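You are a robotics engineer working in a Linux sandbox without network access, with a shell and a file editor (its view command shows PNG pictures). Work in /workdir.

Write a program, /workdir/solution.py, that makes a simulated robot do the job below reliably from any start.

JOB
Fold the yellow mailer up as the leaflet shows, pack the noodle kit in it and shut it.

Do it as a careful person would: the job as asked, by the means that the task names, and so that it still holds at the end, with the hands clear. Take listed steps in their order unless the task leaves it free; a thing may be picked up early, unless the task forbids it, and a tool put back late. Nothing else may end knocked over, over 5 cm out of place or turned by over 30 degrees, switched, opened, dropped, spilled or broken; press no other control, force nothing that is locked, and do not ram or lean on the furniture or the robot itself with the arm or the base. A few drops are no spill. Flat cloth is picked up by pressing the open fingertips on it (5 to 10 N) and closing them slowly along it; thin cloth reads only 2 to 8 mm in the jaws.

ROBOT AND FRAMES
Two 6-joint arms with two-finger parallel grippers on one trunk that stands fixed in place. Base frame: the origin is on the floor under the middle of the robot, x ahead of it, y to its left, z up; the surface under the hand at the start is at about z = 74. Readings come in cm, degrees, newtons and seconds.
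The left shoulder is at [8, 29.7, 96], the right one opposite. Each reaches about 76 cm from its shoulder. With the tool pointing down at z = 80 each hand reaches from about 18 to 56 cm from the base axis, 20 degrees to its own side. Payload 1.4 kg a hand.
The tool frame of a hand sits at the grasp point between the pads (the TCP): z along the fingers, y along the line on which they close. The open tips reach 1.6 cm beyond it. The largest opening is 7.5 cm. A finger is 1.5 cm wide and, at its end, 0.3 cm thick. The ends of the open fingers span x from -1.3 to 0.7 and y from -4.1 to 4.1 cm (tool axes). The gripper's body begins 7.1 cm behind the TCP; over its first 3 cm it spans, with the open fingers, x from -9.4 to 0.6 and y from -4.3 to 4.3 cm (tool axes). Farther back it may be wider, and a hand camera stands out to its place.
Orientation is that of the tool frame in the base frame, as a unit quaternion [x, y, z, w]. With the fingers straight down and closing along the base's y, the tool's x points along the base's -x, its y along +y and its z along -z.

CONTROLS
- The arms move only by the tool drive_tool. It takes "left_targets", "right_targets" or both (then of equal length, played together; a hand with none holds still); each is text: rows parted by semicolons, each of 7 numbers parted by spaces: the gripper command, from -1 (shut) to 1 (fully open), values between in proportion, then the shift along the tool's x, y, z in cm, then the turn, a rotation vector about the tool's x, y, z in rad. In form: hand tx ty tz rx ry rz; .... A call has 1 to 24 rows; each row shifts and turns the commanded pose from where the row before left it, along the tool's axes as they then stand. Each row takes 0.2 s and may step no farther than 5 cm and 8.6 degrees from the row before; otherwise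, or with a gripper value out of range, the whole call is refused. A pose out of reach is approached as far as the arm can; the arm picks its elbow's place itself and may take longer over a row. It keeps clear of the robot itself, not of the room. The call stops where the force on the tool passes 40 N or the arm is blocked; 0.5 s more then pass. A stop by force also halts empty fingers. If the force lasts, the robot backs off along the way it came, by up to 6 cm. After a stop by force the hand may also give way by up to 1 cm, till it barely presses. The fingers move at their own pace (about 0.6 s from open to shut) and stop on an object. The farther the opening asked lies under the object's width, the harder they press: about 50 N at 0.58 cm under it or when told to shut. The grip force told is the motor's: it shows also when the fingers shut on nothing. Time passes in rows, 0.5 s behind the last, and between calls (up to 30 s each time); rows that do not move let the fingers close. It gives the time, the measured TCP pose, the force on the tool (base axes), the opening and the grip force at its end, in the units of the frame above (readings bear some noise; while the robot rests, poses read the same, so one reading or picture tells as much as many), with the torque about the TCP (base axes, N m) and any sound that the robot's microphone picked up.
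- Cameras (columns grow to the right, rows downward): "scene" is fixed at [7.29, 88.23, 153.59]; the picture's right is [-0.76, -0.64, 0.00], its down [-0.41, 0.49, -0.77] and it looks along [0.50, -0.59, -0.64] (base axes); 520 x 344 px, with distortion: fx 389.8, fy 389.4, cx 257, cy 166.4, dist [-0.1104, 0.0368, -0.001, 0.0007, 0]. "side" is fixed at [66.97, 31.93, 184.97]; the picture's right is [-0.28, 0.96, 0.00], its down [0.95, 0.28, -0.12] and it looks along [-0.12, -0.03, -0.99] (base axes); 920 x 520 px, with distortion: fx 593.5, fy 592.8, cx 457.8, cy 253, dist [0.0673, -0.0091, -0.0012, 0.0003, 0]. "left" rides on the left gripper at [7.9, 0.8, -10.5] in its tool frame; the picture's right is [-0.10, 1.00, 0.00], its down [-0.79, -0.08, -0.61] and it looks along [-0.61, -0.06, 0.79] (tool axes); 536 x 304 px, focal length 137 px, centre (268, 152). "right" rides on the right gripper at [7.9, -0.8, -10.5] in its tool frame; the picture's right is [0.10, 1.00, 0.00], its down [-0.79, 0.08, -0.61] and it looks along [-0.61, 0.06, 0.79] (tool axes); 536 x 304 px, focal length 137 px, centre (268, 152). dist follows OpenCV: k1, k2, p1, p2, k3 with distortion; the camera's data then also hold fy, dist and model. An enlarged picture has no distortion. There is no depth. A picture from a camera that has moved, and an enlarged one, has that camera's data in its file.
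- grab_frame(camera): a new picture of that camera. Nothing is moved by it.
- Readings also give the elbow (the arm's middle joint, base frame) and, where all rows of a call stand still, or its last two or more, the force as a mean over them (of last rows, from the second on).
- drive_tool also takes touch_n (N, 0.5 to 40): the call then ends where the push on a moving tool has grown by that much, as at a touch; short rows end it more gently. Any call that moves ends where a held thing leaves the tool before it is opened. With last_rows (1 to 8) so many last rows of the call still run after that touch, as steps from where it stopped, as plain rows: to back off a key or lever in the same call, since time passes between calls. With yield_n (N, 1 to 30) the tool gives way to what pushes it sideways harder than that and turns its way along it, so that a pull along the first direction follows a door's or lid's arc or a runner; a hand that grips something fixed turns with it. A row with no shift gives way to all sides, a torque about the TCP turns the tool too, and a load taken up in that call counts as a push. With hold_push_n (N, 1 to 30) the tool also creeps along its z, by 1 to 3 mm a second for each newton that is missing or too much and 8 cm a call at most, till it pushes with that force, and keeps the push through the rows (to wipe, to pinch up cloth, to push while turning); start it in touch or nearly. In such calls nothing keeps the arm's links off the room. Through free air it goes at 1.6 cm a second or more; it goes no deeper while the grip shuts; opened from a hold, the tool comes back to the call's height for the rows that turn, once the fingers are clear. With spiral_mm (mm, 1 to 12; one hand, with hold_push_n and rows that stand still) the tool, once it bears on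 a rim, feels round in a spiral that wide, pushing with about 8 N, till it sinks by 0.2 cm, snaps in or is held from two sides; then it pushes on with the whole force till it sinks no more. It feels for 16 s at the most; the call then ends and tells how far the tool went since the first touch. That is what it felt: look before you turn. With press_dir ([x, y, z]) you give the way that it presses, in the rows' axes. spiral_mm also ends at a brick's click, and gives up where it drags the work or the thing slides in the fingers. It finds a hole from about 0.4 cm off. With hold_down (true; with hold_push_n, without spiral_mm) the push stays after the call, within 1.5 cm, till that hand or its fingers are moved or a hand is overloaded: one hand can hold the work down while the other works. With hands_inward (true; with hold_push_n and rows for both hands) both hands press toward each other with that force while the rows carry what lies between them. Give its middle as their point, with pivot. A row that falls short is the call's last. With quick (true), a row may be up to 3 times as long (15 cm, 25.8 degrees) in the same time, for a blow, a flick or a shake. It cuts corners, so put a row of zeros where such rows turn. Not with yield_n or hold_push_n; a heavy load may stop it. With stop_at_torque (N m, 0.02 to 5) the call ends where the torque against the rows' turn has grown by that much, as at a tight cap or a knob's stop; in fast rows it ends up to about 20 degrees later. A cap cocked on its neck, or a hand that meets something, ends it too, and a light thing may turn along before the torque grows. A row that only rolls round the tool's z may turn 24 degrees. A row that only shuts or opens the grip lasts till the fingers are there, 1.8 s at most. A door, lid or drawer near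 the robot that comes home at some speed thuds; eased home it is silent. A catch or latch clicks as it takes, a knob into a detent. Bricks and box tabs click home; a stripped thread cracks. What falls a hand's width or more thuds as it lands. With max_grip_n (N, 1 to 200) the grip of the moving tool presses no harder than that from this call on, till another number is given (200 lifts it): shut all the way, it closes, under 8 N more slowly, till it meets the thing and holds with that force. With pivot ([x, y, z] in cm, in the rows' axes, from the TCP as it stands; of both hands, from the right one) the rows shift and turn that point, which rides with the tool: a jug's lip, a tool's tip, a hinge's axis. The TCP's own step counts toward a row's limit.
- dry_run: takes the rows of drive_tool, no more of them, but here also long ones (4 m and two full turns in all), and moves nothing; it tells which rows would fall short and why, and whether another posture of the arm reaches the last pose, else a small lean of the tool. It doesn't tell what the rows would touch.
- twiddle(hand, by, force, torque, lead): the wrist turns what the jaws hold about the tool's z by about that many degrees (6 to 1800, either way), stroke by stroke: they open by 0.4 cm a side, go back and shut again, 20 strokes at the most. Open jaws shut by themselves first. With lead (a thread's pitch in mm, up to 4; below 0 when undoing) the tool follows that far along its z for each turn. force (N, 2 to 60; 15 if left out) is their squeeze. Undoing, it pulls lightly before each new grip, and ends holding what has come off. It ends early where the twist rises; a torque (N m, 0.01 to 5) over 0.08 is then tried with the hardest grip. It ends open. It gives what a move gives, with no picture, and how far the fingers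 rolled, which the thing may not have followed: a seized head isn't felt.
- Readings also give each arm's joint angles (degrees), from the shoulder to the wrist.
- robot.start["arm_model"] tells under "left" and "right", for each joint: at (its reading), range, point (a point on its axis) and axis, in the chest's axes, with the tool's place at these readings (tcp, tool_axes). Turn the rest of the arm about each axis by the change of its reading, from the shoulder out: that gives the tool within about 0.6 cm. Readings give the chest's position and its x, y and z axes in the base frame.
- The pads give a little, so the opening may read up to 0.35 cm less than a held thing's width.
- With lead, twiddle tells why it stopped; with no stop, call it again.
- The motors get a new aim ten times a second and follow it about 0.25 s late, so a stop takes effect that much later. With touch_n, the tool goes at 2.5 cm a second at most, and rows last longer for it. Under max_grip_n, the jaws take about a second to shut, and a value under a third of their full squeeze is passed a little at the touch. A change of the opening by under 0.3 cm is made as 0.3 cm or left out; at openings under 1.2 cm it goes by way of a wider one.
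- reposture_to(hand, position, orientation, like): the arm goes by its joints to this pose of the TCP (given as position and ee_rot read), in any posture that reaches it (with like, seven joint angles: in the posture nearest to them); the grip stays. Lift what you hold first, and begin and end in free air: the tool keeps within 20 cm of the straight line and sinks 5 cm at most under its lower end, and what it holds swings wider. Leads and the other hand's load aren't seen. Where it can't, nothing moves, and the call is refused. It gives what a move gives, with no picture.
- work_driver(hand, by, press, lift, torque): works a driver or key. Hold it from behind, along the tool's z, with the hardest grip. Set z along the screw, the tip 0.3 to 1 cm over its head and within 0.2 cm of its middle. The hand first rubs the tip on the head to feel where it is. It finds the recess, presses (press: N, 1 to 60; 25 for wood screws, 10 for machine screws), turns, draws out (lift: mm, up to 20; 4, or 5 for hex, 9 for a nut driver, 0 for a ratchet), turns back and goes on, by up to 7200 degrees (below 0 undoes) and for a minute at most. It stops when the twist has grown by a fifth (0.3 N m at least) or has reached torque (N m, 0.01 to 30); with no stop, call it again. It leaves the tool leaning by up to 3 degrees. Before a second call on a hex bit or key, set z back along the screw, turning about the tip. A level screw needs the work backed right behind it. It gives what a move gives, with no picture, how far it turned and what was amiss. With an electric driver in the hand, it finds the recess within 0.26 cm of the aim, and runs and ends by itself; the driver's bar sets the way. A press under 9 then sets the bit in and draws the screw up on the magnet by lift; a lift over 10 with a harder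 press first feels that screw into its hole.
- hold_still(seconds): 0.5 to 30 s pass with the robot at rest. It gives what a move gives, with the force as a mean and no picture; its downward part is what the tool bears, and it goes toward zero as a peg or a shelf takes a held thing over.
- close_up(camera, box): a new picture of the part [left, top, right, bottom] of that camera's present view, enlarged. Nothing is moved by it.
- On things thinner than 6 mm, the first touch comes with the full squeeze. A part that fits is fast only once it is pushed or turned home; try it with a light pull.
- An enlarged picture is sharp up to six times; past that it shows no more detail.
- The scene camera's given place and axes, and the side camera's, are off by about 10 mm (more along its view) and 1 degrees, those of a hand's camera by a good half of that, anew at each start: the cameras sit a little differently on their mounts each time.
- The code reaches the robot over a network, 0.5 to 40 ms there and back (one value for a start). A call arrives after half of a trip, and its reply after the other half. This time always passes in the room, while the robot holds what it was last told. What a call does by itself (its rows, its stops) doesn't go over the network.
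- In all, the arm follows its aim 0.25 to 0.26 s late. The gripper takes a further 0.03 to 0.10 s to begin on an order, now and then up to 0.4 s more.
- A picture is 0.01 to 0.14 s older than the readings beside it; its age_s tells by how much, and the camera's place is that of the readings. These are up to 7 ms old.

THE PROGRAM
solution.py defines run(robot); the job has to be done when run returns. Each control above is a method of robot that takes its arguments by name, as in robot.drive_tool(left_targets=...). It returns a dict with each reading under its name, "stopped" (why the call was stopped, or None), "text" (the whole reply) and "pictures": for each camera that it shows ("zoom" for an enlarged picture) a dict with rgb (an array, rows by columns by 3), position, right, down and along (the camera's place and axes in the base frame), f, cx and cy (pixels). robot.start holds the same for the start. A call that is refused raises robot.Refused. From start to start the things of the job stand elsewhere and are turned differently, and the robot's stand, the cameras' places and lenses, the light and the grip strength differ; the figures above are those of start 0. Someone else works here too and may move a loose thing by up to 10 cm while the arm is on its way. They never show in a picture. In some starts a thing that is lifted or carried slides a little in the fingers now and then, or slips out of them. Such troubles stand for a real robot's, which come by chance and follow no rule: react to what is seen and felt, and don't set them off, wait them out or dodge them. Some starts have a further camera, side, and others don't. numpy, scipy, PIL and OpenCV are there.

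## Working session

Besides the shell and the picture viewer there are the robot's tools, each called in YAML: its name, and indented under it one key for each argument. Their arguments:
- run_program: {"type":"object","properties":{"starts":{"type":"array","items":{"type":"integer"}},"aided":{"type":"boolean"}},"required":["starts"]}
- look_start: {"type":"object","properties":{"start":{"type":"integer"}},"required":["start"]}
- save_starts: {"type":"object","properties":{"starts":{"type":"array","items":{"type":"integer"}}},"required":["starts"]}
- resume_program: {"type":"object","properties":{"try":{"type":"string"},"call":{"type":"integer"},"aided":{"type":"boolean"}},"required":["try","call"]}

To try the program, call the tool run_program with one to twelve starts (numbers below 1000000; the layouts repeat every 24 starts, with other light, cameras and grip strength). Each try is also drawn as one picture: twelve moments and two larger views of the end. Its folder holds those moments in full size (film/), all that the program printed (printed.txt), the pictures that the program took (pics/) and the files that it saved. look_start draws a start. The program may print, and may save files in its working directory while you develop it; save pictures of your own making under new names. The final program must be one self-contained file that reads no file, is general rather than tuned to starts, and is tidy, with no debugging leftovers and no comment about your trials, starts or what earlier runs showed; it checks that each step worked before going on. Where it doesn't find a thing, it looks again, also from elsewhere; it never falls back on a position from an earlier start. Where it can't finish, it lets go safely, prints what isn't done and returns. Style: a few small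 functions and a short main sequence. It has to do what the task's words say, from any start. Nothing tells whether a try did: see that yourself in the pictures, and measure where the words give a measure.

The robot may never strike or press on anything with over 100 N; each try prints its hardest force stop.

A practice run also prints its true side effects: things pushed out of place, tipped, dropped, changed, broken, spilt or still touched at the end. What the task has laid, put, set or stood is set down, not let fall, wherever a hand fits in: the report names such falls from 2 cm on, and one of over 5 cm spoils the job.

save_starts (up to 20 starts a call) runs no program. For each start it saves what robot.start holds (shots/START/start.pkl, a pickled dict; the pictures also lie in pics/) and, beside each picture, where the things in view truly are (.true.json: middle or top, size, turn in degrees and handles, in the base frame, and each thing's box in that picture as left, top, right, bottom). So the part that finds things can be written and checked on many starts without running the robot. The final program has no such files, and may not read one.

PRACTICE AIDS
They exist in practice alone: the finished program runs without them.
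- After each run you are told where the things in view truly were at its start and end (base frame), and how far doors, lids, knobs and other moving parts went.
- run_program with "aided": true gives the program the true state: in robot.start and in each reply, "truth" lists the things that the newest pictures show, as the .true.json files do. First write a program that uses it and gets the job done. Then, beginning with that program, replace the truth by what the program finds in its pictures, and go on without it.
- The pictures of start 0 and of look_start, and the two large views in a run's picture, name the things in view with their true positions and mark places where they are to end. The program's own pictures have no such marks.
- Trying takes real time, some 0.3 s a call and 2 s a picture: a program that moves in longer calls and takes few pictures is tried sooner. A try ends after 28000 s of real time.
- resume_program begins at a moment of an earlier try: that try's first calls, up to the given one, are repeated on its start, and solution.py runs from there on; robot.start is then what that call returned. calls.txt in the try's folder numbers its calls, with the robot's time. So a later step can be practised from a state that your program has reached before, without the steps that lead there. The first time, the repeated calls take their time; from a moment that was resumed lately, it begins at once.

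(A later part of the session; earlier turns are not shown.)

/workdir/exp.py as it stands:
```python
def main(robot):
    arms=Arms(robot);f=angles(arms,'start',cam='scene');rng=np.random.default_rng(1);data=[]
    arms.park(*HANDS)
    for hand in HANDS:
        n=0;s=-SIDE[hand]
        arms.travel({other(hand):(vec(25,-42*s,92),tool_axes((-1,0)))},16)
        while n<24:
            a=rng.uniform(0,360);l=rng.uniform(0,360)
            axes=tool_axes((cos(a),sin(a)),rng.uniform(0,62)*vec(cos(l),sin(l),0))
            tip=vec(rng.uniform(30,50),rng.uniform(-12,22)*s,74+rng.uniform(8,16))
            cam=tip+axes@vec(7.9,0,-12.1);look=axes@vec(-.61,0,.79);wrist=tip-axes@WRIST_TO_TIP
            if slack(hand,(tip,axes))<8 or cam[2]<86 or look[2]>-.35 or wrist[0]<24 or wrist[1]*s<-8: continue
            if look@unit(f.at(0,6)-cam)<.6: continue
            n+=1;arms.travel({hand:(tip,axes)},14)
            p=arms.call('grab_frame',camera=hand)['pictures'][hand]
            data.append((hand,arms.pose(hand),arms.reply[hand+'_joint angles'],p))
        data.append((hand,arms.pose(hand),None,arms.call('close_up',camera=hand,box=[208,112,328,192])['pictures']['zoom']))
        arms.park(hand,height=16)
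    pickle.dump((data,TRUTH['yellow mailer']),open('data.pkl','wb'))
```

```bash
cd /workdir && ls && cat mk.sh && cat src/motion.py src/frame.py
```

```text
__pycache__
exp.py
mk.sh
pics
runs
shots
solution.py
src
start0
t.py
tools
v
#!/bin/bash
cd /workdir; cat src/motion.py src/frame.py src/vision.py $(ls src/steps.py 2>/dev/null) src/dev.py exp.py > solution.py; python3 -m py_compile solution.py
import re

import cv2
import numpy as np
from scipy.optimize import least_squares
from scipy.spatial.transform import Rotation

HANDS = ('left', 'right')
UP = np.array([0., 0., 1.])
TABLE_Z = 74.


class Trouble(Exception):
    """A step that could not be done."""


def vec(*values):
    return np.array(values, float)


def unit(v):
    return v / np.linalg.norm(v)


def sin(degrees):
    return np.sin(np.radians(degrees))


def cos(degrees):
    return np.cos(np.radians(degrees))


def wrap(degrees):
    return (degrees + 180) % 360 - 180


def rotation(radians):
    return cv2.Rodrigues(np.asarray(radians, float))[0]


def turn(axis, degrees):
    return rotation(np.radians(degrees) * unit(np.asarray(axis, float)))


def turn_between(first, second):
    """The rotation vector from one orientation to another, in the axes of the first."""
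    return Rotation.from_matrix(first.T @ second).as_rotvec()


def other(hand):
    return HANDS[hand == 'left']


def tool_axes(camera_side, lean=(0, 0, 0)):
    """A tool that points down, then leans so that the wrist goes the way of lean, by its length in degrees."""
    x = unit(vec(camera_side[0], camera_side[1], 0))
    return rotation(np.radians(np.cross(UP, lean))) @ np.stack([x, np.cross(-UP, x), -UP], 1)


# ---- The arm: a pose is (place of the fingertips' end, orientation) ----

SHOULDER = {'left': vec(6, 30, 96), 'right': vec(6, -30, 96)}
UPPER_ARM, FOREARM, ELBOW_BEND, WRIST = 26.4, 25.23, np.radians(13.75), 7.39
WRIST_TO_TIP, TCP_TO_TIP = vec(4.38, 0, 18.25), vec(0, 0, 1.6)
WIDEST = 7.5
JOINT_LOW = np.radians([-140, -88, 22, -88, -88, -118])
JOINT_HIGH = np.radians([140, 118, 175, 88, 88, 118])
JOINT_STIFFNESS = vec(22000, 22000, 22000, 1750, 1400, 800)


def forward(hand, q):
    """The pose at these joint angles, and how the fingertips move with each joint."""
    swing = rotation(q[0] * UP)
    shoulder = SHOULDER[hand] + 2 * swing[:, 0]
    elbow = shoulder + UPPER_ARM * swing @ vec(np.sin(q[1]), 0, np.cos(q[1]))
    fore = q[1] + q[2] - ELBOW_BEND
    pitch_joint = elbow + FOREARM * swing @ vec(np.sin(fore), 0, np.cos(fore))
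    pitched = swing @ rotation([0, q[1:4].sum(), 0])
    wrist = pitch_joint + WRIST * pitched[:, 2]
    axes = pitched @ rotation([q[4], 0, 0]) @ rotation([0, 0, q[5]])
    tip = wrist + axes @ WRIST_TO_TIP
    points = np.array([SHOULDER[hand], shoulder, elbow, pitch_joint, wrist, wrist])
    hinges = np.array([UP] + 3 * [swing[:, 1]] + [pitched[:, 0], axes[:, 2]])
    return (tip, axes), np.cross(hinges, tip - points)


def joints(hand, pose):
    """The joint angles of a pose; beyond the arm's length the elbow comes out below its range."""
    wrist = pose[0] - pose[1] @ WRIST_TO_TIP - SHOULDER[hand]
    swing = np.arctan2(wrist[1], wrist[0])
    axes = rotation(-swing * UP) @ pose[1]
    pitch = np.arctan2(axes[0, 2], axes[2, 2]) % (2 * np.pi)
    out = np.hypot(*wrist[:2]) - 2 - WRIST * np.sin(pitch)
    up = wrist[2] - WRIST * np.cos(pitch)
    bend = np.arccos(np.clip((out ** 2 + up ** 2 - UPPER_ARM ** 2 - FOREARM ** 2) / (2 * UPPER_ARM * FOREARM), -1, 1))
    lift = np.arctan2(out, up) - np.arctan2(FOREARM * np.sin(bend), UPPER_ARM + FOREARM * np.cos(bend))
    elbow = bend + ELBOW_BEND
    return vec(swing, lift, elbow, pitch - lift - elbow,
               np.arcsin(np.clip(-axes[1, 2], -1, 1)), np.arctan2(axes[1, 0], axes[1, 1]))


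def slack(hand, pose):
    """Degrees by which the pose keeps off the nearest joint limit."""
    q = joints(hand, pose)
    return np.degrees(min((q - JOINT_LOW).min(), (JOINT_HIGH - q).min()))


def loaded(hand, pose, force):
    """The aim with which the soft arm stands at a pose while it exerts a force there."""
    q = joints(hand, pose)
    return forward(hand, q + forward(hand, q)[1] @ force / JOINT_STIFFNESS)[0]


def blend(first, second, share):
    return (first[0] + share * (second[0] - first[0]),
            first[1] @ rotation(share * turn_between(first[1], second[1])))


def row_text(first, second):
    grip = np.clip(2 * second[2] / WIDEST - 1, -1, 1)
    shift = first[1].T @ (second[0] - second[1] @ TCP_TO_TIP - first[0]) + TCP_TO_TIP
    return ' '.join('%.5f' % v for v in (grip, *shift, *turn_between(first[1], second[1])))


class Arms:
    """Both arms, driven to absolute poses."""

    def __init__(self, robot):
        self.robot, self.reply, self.carrying = robot, robot.start, False
        self.aim = {hand: self.pose(hand) for hand in HANDS}
        self.gap = {hand: WIDEST if self.width(hand) > 4 else 0. for hand in HANDS}

    def call(self, control, **arguments):
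        reply = getattr(self.robot, control)(**arguments)
        if 'left_position' in reply:
            self.reply = reply
        return reply

    def pose(self, hand):
        axes = Rotation.from_quat(self.reply[hand + '_ee_rot']).as_matrix()
        return self.reply[hand + '_position'] + axes @ TCP_TO_TIP, axes

    def force(self, hand):
        return vec(*self.reply[hand + '_ft_force'])

    def width(self, hand):
        return self.reply[hand + '_gripper_width']

    def move(self, paths, step=3., **options):
        """Drives each hand through its poses, leg by leg together; a third entry of a pose is the jaws' opening.
        Tells whether all rows ran in full."""
        rows = {hand: [(*self.aim[hand], self.gap[hand])] for hand in paths}
        for leg in range(max(map(len, paths.values()))):
            ends = {hand: (rows[hand][-1], (*path[min(leg, len(path) - 1)], rows[hand][-1][2]))
                    for hand, path in paths.items()}
            count = int(np.ceil(max(max(np.linalg.norm(b[0] - a[0]) / step, 1, abs(b[2] - a[2]) / step,
                                        np.linalg.norm(turn_between(a[1], b[1])) / .12) for a, b in ends.values())))
            for hand, (a, b) in ends.items():
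                rows[hand] += [(*blend(a, b, share), a[2] + share * (b[2] - a[2]))
                               for share in np.arange(1, count + 1) / count]
        total = len(rows[hand]) - 1
        for first in range(0, total, 24):
            last = min(total, first + 24)
            targets = {hand + '_targets': ';'.join(row_text(*rows[hand][k:k + 2]) for k in range(first, last))
                       for hand in paths}
            reply = self.call('drive_tool', **targets, **options)
            self.aim.update({hand: rows[hand][last][:2] for hand in paths})
            self.gap.update({hand: rows[hand][last][2] for hand in paths})
            if reply['stopped'] or 'out of reach' in reply['text']:
                wanted = dict(self.aim)
                for hand in HANDS if reply['stopped'] else paths:
                    self.aim_afresh(hand, reply['stopped'])
                if 'left the tool' not in (reply['stopped'] or '') or self.carrying:
                    return False
                row = first + int(re.search(r'row (\d+)', reply['stopped']).group(1))
                return self.move({hand: rows[hand][row:] if hand in paths else [wanted[hand]] for hand in HANDS}, step, **options)
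        return True

    def aim_afresh(self, hand, stopped):
        """Makes the aim known again after a call that ended early."""
        self.aim[hand] = self.pose(hand)
        if not stopped:
            try:
                self.call('reposture_to', hand=hand, position=list(self.reply[hand + '_position']),
                          orientation=list(self.reply[hand + '_ee_rot']))
            except self.robot.Refused:
                pass

    def route(self, hand, pose, height):
        """Poses that lead up to a height, across by the joints, and down to a pose."""
        ends = [(vec(*tip[:2], max(tip[2], TABLE_Z + height)), axes) for tip, axes in (self.aim[hand], pose[:2])]
        first, last = (np.clip(joints(hand, end), JOINT_LOW, JOINT_HIGH) for end in ends)
        across = [forward(hand, first + share * (last - first))[0] for share in np.linspace(0, 1, 5)]
        return across + [pose]

    def travel(self, poses, height=10.):
        return self.move({hand: self.route(hand, pose, height) for hand, pose in poses.items()}, step=4.)

    def park(self, *hands, height=12.):
        self.travel({hand: (SHOULDER[hand] + vec(24, 0, TABLE_Z - 96 + 16), tool_axes((-1, 0))) for hand in hands}, height)

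    def feel_down(self, poses):
        """Lowers hands from about a centimetre above a surface until they touch it. Gives the poses of touch."""
        self.move({hand: [pose] for hand, pose in poses.items()}, step=1.5)
        free = {hand: self.force(hand) for hand in poses}
        touch = {}
        for depth in np.arange(.3, 3.1, .3):
            self.move({hand: [(tip - depth * UP, axes)] for hand, (tip, axes) in poses.items() if hand not in touch})
            for hand in set(poses) - set(touch):
                if (self.force(hand) - free[hand])[2] > 3.5:
                    touch[hand] = (vec(*poses[hand][0][:2], self.pose(hand)[0][2]), poses[hand][1])
            if len(touch) == len(poses):
                return touch
        raise Trouble('there was nothing to touch under the hand')


class Frame:
    """Where a thing lies on the table. The mailer's x runs along its base and its y toward the lid."""

    def __init__(self, x, y, yaw):
        self.place, self.yaw, self.axes = vec(x, y, TABLE_Z), yaw, turn(UP, yaw)
        self.x, self.y = self.axes[:, 0], self.axes[:, 1]

    def at(self, x, y, z=0.):
        return self.place + self.axes @ vec(x, y, z)

    def local(self, point):
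        return (point - self.place) @ self.axes

    def toward(self, goal, share):
        return Frame(*(self.place + share * (goal.place - self.place))[:2], self.yaw + share * wrap(goal.yaw - self.yaw))
```

```bash
cd /workdir && cat src/vision.py && cat src/dev.py && cat src/exp.py
```

```text
# ---- What the things look like ----

def both_sides(outline):
    return outline + [(-x, y) for x, y in outline[::-1]]


def both_ends(outline):
    return outline + [(x, -y) for x, y in outline[::-1]]


def blank_panels():
    """Each panel of the flat blank as (the panel that it hangs on, a point of its crease, its way out, its outline)."""
    panels = {
        'base': (None, (0, 0), (0, 1), both_sides([(10.59, -6.6), (10.59, 6.6)])),
        'front': ('base', (0, -6.6), (0, -1), both_sides([(.4, -11.85), (.9, -12.3), (1.05, -12.82), (10.34, -12.82), (10.34, -6.6)])),
        'back': ('base', (0, 6.6), (0, 1), both_sides([(10.34, 6.6), (10.34, 12.82)])),
        'lid': ('back', (0, 12.82), (0, 1), both_sides([(9.76, 12.82), (9.76, 25.77)])),
        'tuck': ('lid', (0, 25.77), (0, 1), both_sides([(9.3, 25.77), (9.3, 29.3), (8.7, 30.7), (7.3, 31.32)]))}
    ear = [(10.34, 6.84), (16.1, 6.84), (16.45, 7.17), (16.45, 11.1), (14.04, 12.39), (10.34, 12.68)]
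    wing = [(9.76, 13), (10.4, 13.1), (11.4, 13.6), (12.88, 15), (14.04, 16.65), (15.06, 18.47), (15.06, 23.32), (9.76, 25.25)]
    for hand, side in SIDE.items():
        for name, parent, outline in [
                ('front ear', 'front', [(x, -y) for x, y in ear]), ('back ear', 'back', ear), ('wing', 'lid', wing),
                ('side', 'base', both_ends([(10.59, 6.7), (16.77, 6.7)])),
                ('rim', hand + ' side', both_ends([(16.77, 6.42), (17.26, 6.42)])),
                ('liner', hand + ' rim', both_ends([(17.26, 6.42), (23.2, 6.1)]))]:
            outline = [(side * x, y) for x, y in outline]
            panels[f'{hand} {name}'] = parent, outline[0], (side, 0), outline
    return panels


def rim_points(corners):
    """Points about a centimetre apart round a polygon; its corners are among them."""
    return np.concatenate([np.linspace(a, b, int(np.linalg.norm(b - a)) + 1, endpoint=False)
                           for a, b in zip(corners, np.roll(corners, -1, 0))])


SIDE = {'left': -1, 'right': 1}
PANELS = blank_panels()
RIMS = {name: rim_points(np.array([(x, y, 0.) for x, y in panel[3]])) for name, panel in PANELS.items()}


def mailer_faces(folds):
    """The mailer's panels in its own frame, with the creases folded by the given degrees."""
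    placed = {None: (np.eye(3), .1 * UP)}
    for name, (parent, (x, y), (dx, dy), _) in PANELS.items():
        axes, shift = placed[parent]
        folded = axes @ turn((dy, -dx, 0), folds.get(name, 0))
        placed[name] = folded, shift + (axes - folded) @ vec(x, y, 0)
    return [RIMS[name] @ placed[name][0].T + placed[name][1] for name in PANELS]


class View:
    """A picture with its camera."""

    def __init__(self, picture):
        self.picture, self.place = picture, vec(*picture['position'])
        self.axes = np.stack([picture[key] for key in ('right', 'down', 'along')], 1)
        self.rgb = cv2.GaussianBlur(picture['rgb'].astype(np.float32), (0, 0), .7)
        red, green, blue = np.moveaxis(self.rgb + 2, 2, 0)
        self.yellow = (green > 1.7 * blue) & (red < 1.8 * green) & (green > 25)
        self.red = (red > 1.8 * green) & (green < 1.7 * blue) & (red > 35)
        self.bright = blue > .3 * np.percentile(blue, 85)

    def pixels(self, points):
        picture = self.picture
        local = (points - self.place) @ self.axes
        x, y = np.moveaxis(np.clip(local[..., :2] / np.maximum(local[..., 2:], .5), -9, 9), -1, 0)
        k1, k2, p1, p2, _ = picture.get('dist', np.zeros(5))
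        square = np.minimum(x * x + y * y, 2)
        scale = 1 + k1 * square + k2 * square ** 2
        x, y = x * scale + 2 * p1 * x * y + p2 * (square + 2 * x * x), y * scale + 2 * p2 * x * y + p1 * (square + 2 * y * y)
        return np.stack([picture['cx'] - .5 + picture['f'] * x, picture['cy'] - .5 + picture.get('fy', picture['f']) * y], -1)

    def sample(self, image, pixels):
        """An image's values at pixels given as a table; 0 outside the picture."""
        return cv2.remap(image.astype(np.float32), pixels.astype(np.float32), None, cv2.INTER_LINEAR)

    def drawn(self, faces):
        mask = np.zeros(self.yellow.shape, np.uint8)
        for face in faces:
            cv2.fillPoly(mask, [np.round(16 * self.pixels(face)).astype(np.int32)], 1, shift=4)
        return mask

    def outline(self, faces, colour, reach):
        """Looks for the colour's edge across the faces' silhouette. Gives the numbers of the points that have one,
        their normals and where it lies, and how many points should have one."""
        rims = [self.pixels(face) for face in faces]
        points = np.concatenate(rims)
        along = np.concatenate([np.roll(rim, -1, 0) - np.roll(rim, 1, 0) for rim in rims])
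        normals = along[:, ::-1] * (1, -1) / (np.linalg.norm(along, axis=1, keepdims=True) + 1e-9)
        across = lambda offsets: points[:, None] + normals[:, None] * offsets[:, None]
        covered = self.sample(self.drawn(faces), across(vec(-3.5, -2, 2, 3.5))).reshape(-1, 2, 2).mean(2)
        normals *= np.sign(covered[:, :1] - covered[:, 1:])
        silhouette = np.abs(covered[:, 0] - covered[:, 1]) > .9
        offsets = np.arange(-reach - 2, reach + 2.1, .5)
        strong, weak = {'yellow': (1, 2), 'red': (0, 1)}[colour]
        own = getattr(self, colour)
        inside, outside, tint = (self.sample(image, across(offsets)) for image in
                                 (own, self.bright & ~own, self.rgb[..., strong] - self.rgb[..., weak]))
        drop = np.clip(tint[:, 3:-5] - tint[:, 5:-3], 0, None) * (inside[:, :-8] > .5) * (outside[:, 8:] > .5)
        offsets = offsets[4:-4]
        peak = offsets[np.argmax(drop / (1 + (offsets / reach) ** 2), 1)]
        weight = drop ** 2 * (np.abs(offsets - peak[:, None]) < 1.6)
        found = np.flatnonzero(silhouette & (weight.sum(1) > 0))
        shift = weight[found] @ offsets / weight[found].sum(1)
        near = np.abs(offsets) <= 1.5
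        plain = (np.maximum(inside, outside)[:, :-8][:, near].min(1) > .5) & (np.maximum(inside, outside)[:, 8:][:, near].min(1) > .5)
        return found, normals[found], points[found] + shift[:, None] * normals[found], (silhouette & plain).sum()


def fit(views, colour, faces_of, guess, spread, reaches=(14, 9, 5, 3, 3)):
    """Finds the values with which the faces' silhouettes lie on the colour's edges; faces_of gives the faces for
    each view. Gives the values and the share of the silhouette that agrees."""
    guess = values = vec(*guess)
    for reach in reaches:
        edges = [view.outline(faces, colour, reach) for view, faces in zip(views, faces_of(values))]

        def misses(trial):
            return np.concatenate([((view.pixels(np.concatenate(faces)[found]) - spots) * normals).sum(1)
                                   for view, faces, (found, normals, spots, _) in zip(views, faces_of(trial), edges)])

        def costs(trial):
            miss, scale = misses(trial), reach / 4
            return np.r_[np.sign(miss) * scale * np.sqrt(np.log1p((miss / scale) ** 2)), (trial - guess) / spread]

        values = least_squares(costs, values, x_scale=spread, max_nfev=8).x
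    return values, (np.abs(misses(values)) < 1.2).sum() / max(30, sum(edge[3] for edge in edges))


def search(views, colour, faces, xs, ys, yaws):
    """The best of a grid of frames for the faces, by how much of them falls on their colour."""
    points = np.concatenate([face.mean(0) + share * (face[start::9] - face.mean(0)) for face in faces
                             for start, share in ((0, .9), (4, .5))])
    places = np.array([(x, y, TABLE_Z) for x in xs for y in ys])
    proofs = [2. * getattr(view, colour) - (view.bright | getattr(view, colour)) for view in views]
    scores = [sum(view.sample(proof, view.pixels(places[:, None] + points @ turn(UP, yaw).T)).mean(1)
                  for view, proof in zip(views, proofs)) for yaw in yaws]
    yaw, place = np.unravel_index(np.argmax(scores), np.shape(scores))
    return Frame(*places[place, :2], yaws[yaw])
np.set_printoptions(precision=2,suppress=True,linewidth=200)
import pickle
_LOG=open('log.txt','w')
def print(*a):
    _LOG.write(' '.join(str(x) for x in a)+'\n');_LOG.flush()
VERBOSE=False;STRICT=False;TRUTH={};NCALL=[0]
_call=Arms.call
def _note(r):
    for t in r.get('truth',[]) or []: TRUTH[t['name'].replace('yellow mailer ','')]=t
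def _dcall(self,control,**k):
    r=_call(self,control,**k);NCALL[0]+=1;_note(r)
    extra=[l for l in r['text'].split('\n') if not l.startswith(('stops so','stopped in','time','left_','right_','chest','left joints','right joints'))]
    if control in('grab_frame','close_up') and 'heard' in r['text']: print('  !heard in picture',r['text'])
    if control not in('grab_frame','close_up') and (extra or r['stopped']): print('  !#%d'%NCALL[0],r['stopped'] or '',*extra)
    if STRICT and control=='drive_tool' and 'left the tool' not in r['text'] and (r.get('stopped') or 'out of reach' in r['text']): angles(self,'STOP',hands=HANDS,full=True);_call(self,'grab_frame',camera='scene');quit_now()
    return r
Arms.call=_dcall
def true_frame():
    m=TRUTH['yellow mailer'];return Frame(m['centre'][0],m['centre'][1],m['yaw'])
LAST={}
def angles(arms,tag='',cam='side',hands=(),full=False):
    r=arms.call('grab_frame',camera=cam);m=TRUTH['yellow mailer']
    ab=lambda n:''.join(w[0] for w in n.replace('yellow mailer ','').split()).upper()
    now={ab(t['name']):t['now'] for t in r['truth'] if 'now' in t}
    M=(*m['centre'],m['yaw'],m['tilt']);txt=''
    if 'M' not in LAST or np.abs(np.subtract(M,LAST['M'])).max()>.25 or full: txt='M%s '%(M,);LAST['M']=M
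    if not any(t['name']=='yellow mailer' for t in r['truth']): txt+='(base unseen) '
    for k in sorted(now):
        if abs(now[k]-LAST.get(k,0))>1.5 or (full and abs(now[k])>1.5): txt+=f'{k}={now[k]:.0f} ';LAST[k]=now[k]
    print(f'#{NCALL[0]} {tag}:',txt,*[state(arms,h) for h in hands])
    return true_frame()
def state(arms,h):
    f=true_frame();p=arms.pose(h)[0];s=lambda v,n=1:'('+' '.join('%.*f'%(n,x) for x in v)+')'
    return '| %s tip%s aim%s F%s'%(h[0],s(f.local(p)),s(f.local(arms.aim[h][0])),s(f.axes.T@arms.force(h),0))+(' w%.2f'%arms.width(h) if arms.width(h)>.01 else '')
def show(arms,h,tag=''):
    print('    ',tag,state(arms,h))
_move=Arms.move
def _dmove(self,paths,*a,**k):
    for h,p in paths.items():
        s=[slack(h,x) for x in p];i=int(np.argmin(s))
        if s[i]<4: print('  !slack',h,i,round(s[i]),np.degrees(joints(h,p[i])).round())
    return _move(self,paths,*a,**k)
Arms.move=_dmove

def quit_now():
    raise Trouble('stop')
def run(robot):
    try: main(robot)
    except Trouble as e: print('TROUBLE',e)

def sync(arms):
    for h in HANDS: arms.aim_afresh(h,None)
def peek(arms,cam,point,half=24):
    p=arms.call('grab_frame',camera=cam)['pictures'][cam];d=point-vec(*p['position'])
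    u=p['cx']+p['f']*(d@p['right'])/(d@p['along']);v=p['cy']+p['f']*(d@p['down'])/(d@p['along'])
    return arms.call('close_up',camera=cam,box=[int(u-half*1.5),int(v-half),int(u+half*1.5),int(v+half)])
def true_kit(arms,cam='side'):
    _=arms.call('grab_frame',camera=cam);m=TRUTH['noodle kit'];k=Frame(m['centre'][0],m['centre'][1],m['yaw'])
    print('kit',m['centre'],m['yaw'],m.get('tilt'),'seen' if any(t['name']=='noodle kit' for t in _['truth']) else 'STALE','local',true_frame().local(k.place),wrap(2*(k.yaw-true_frame().yaw))/2);return kcat: src/exp.py: No such file or directory
```

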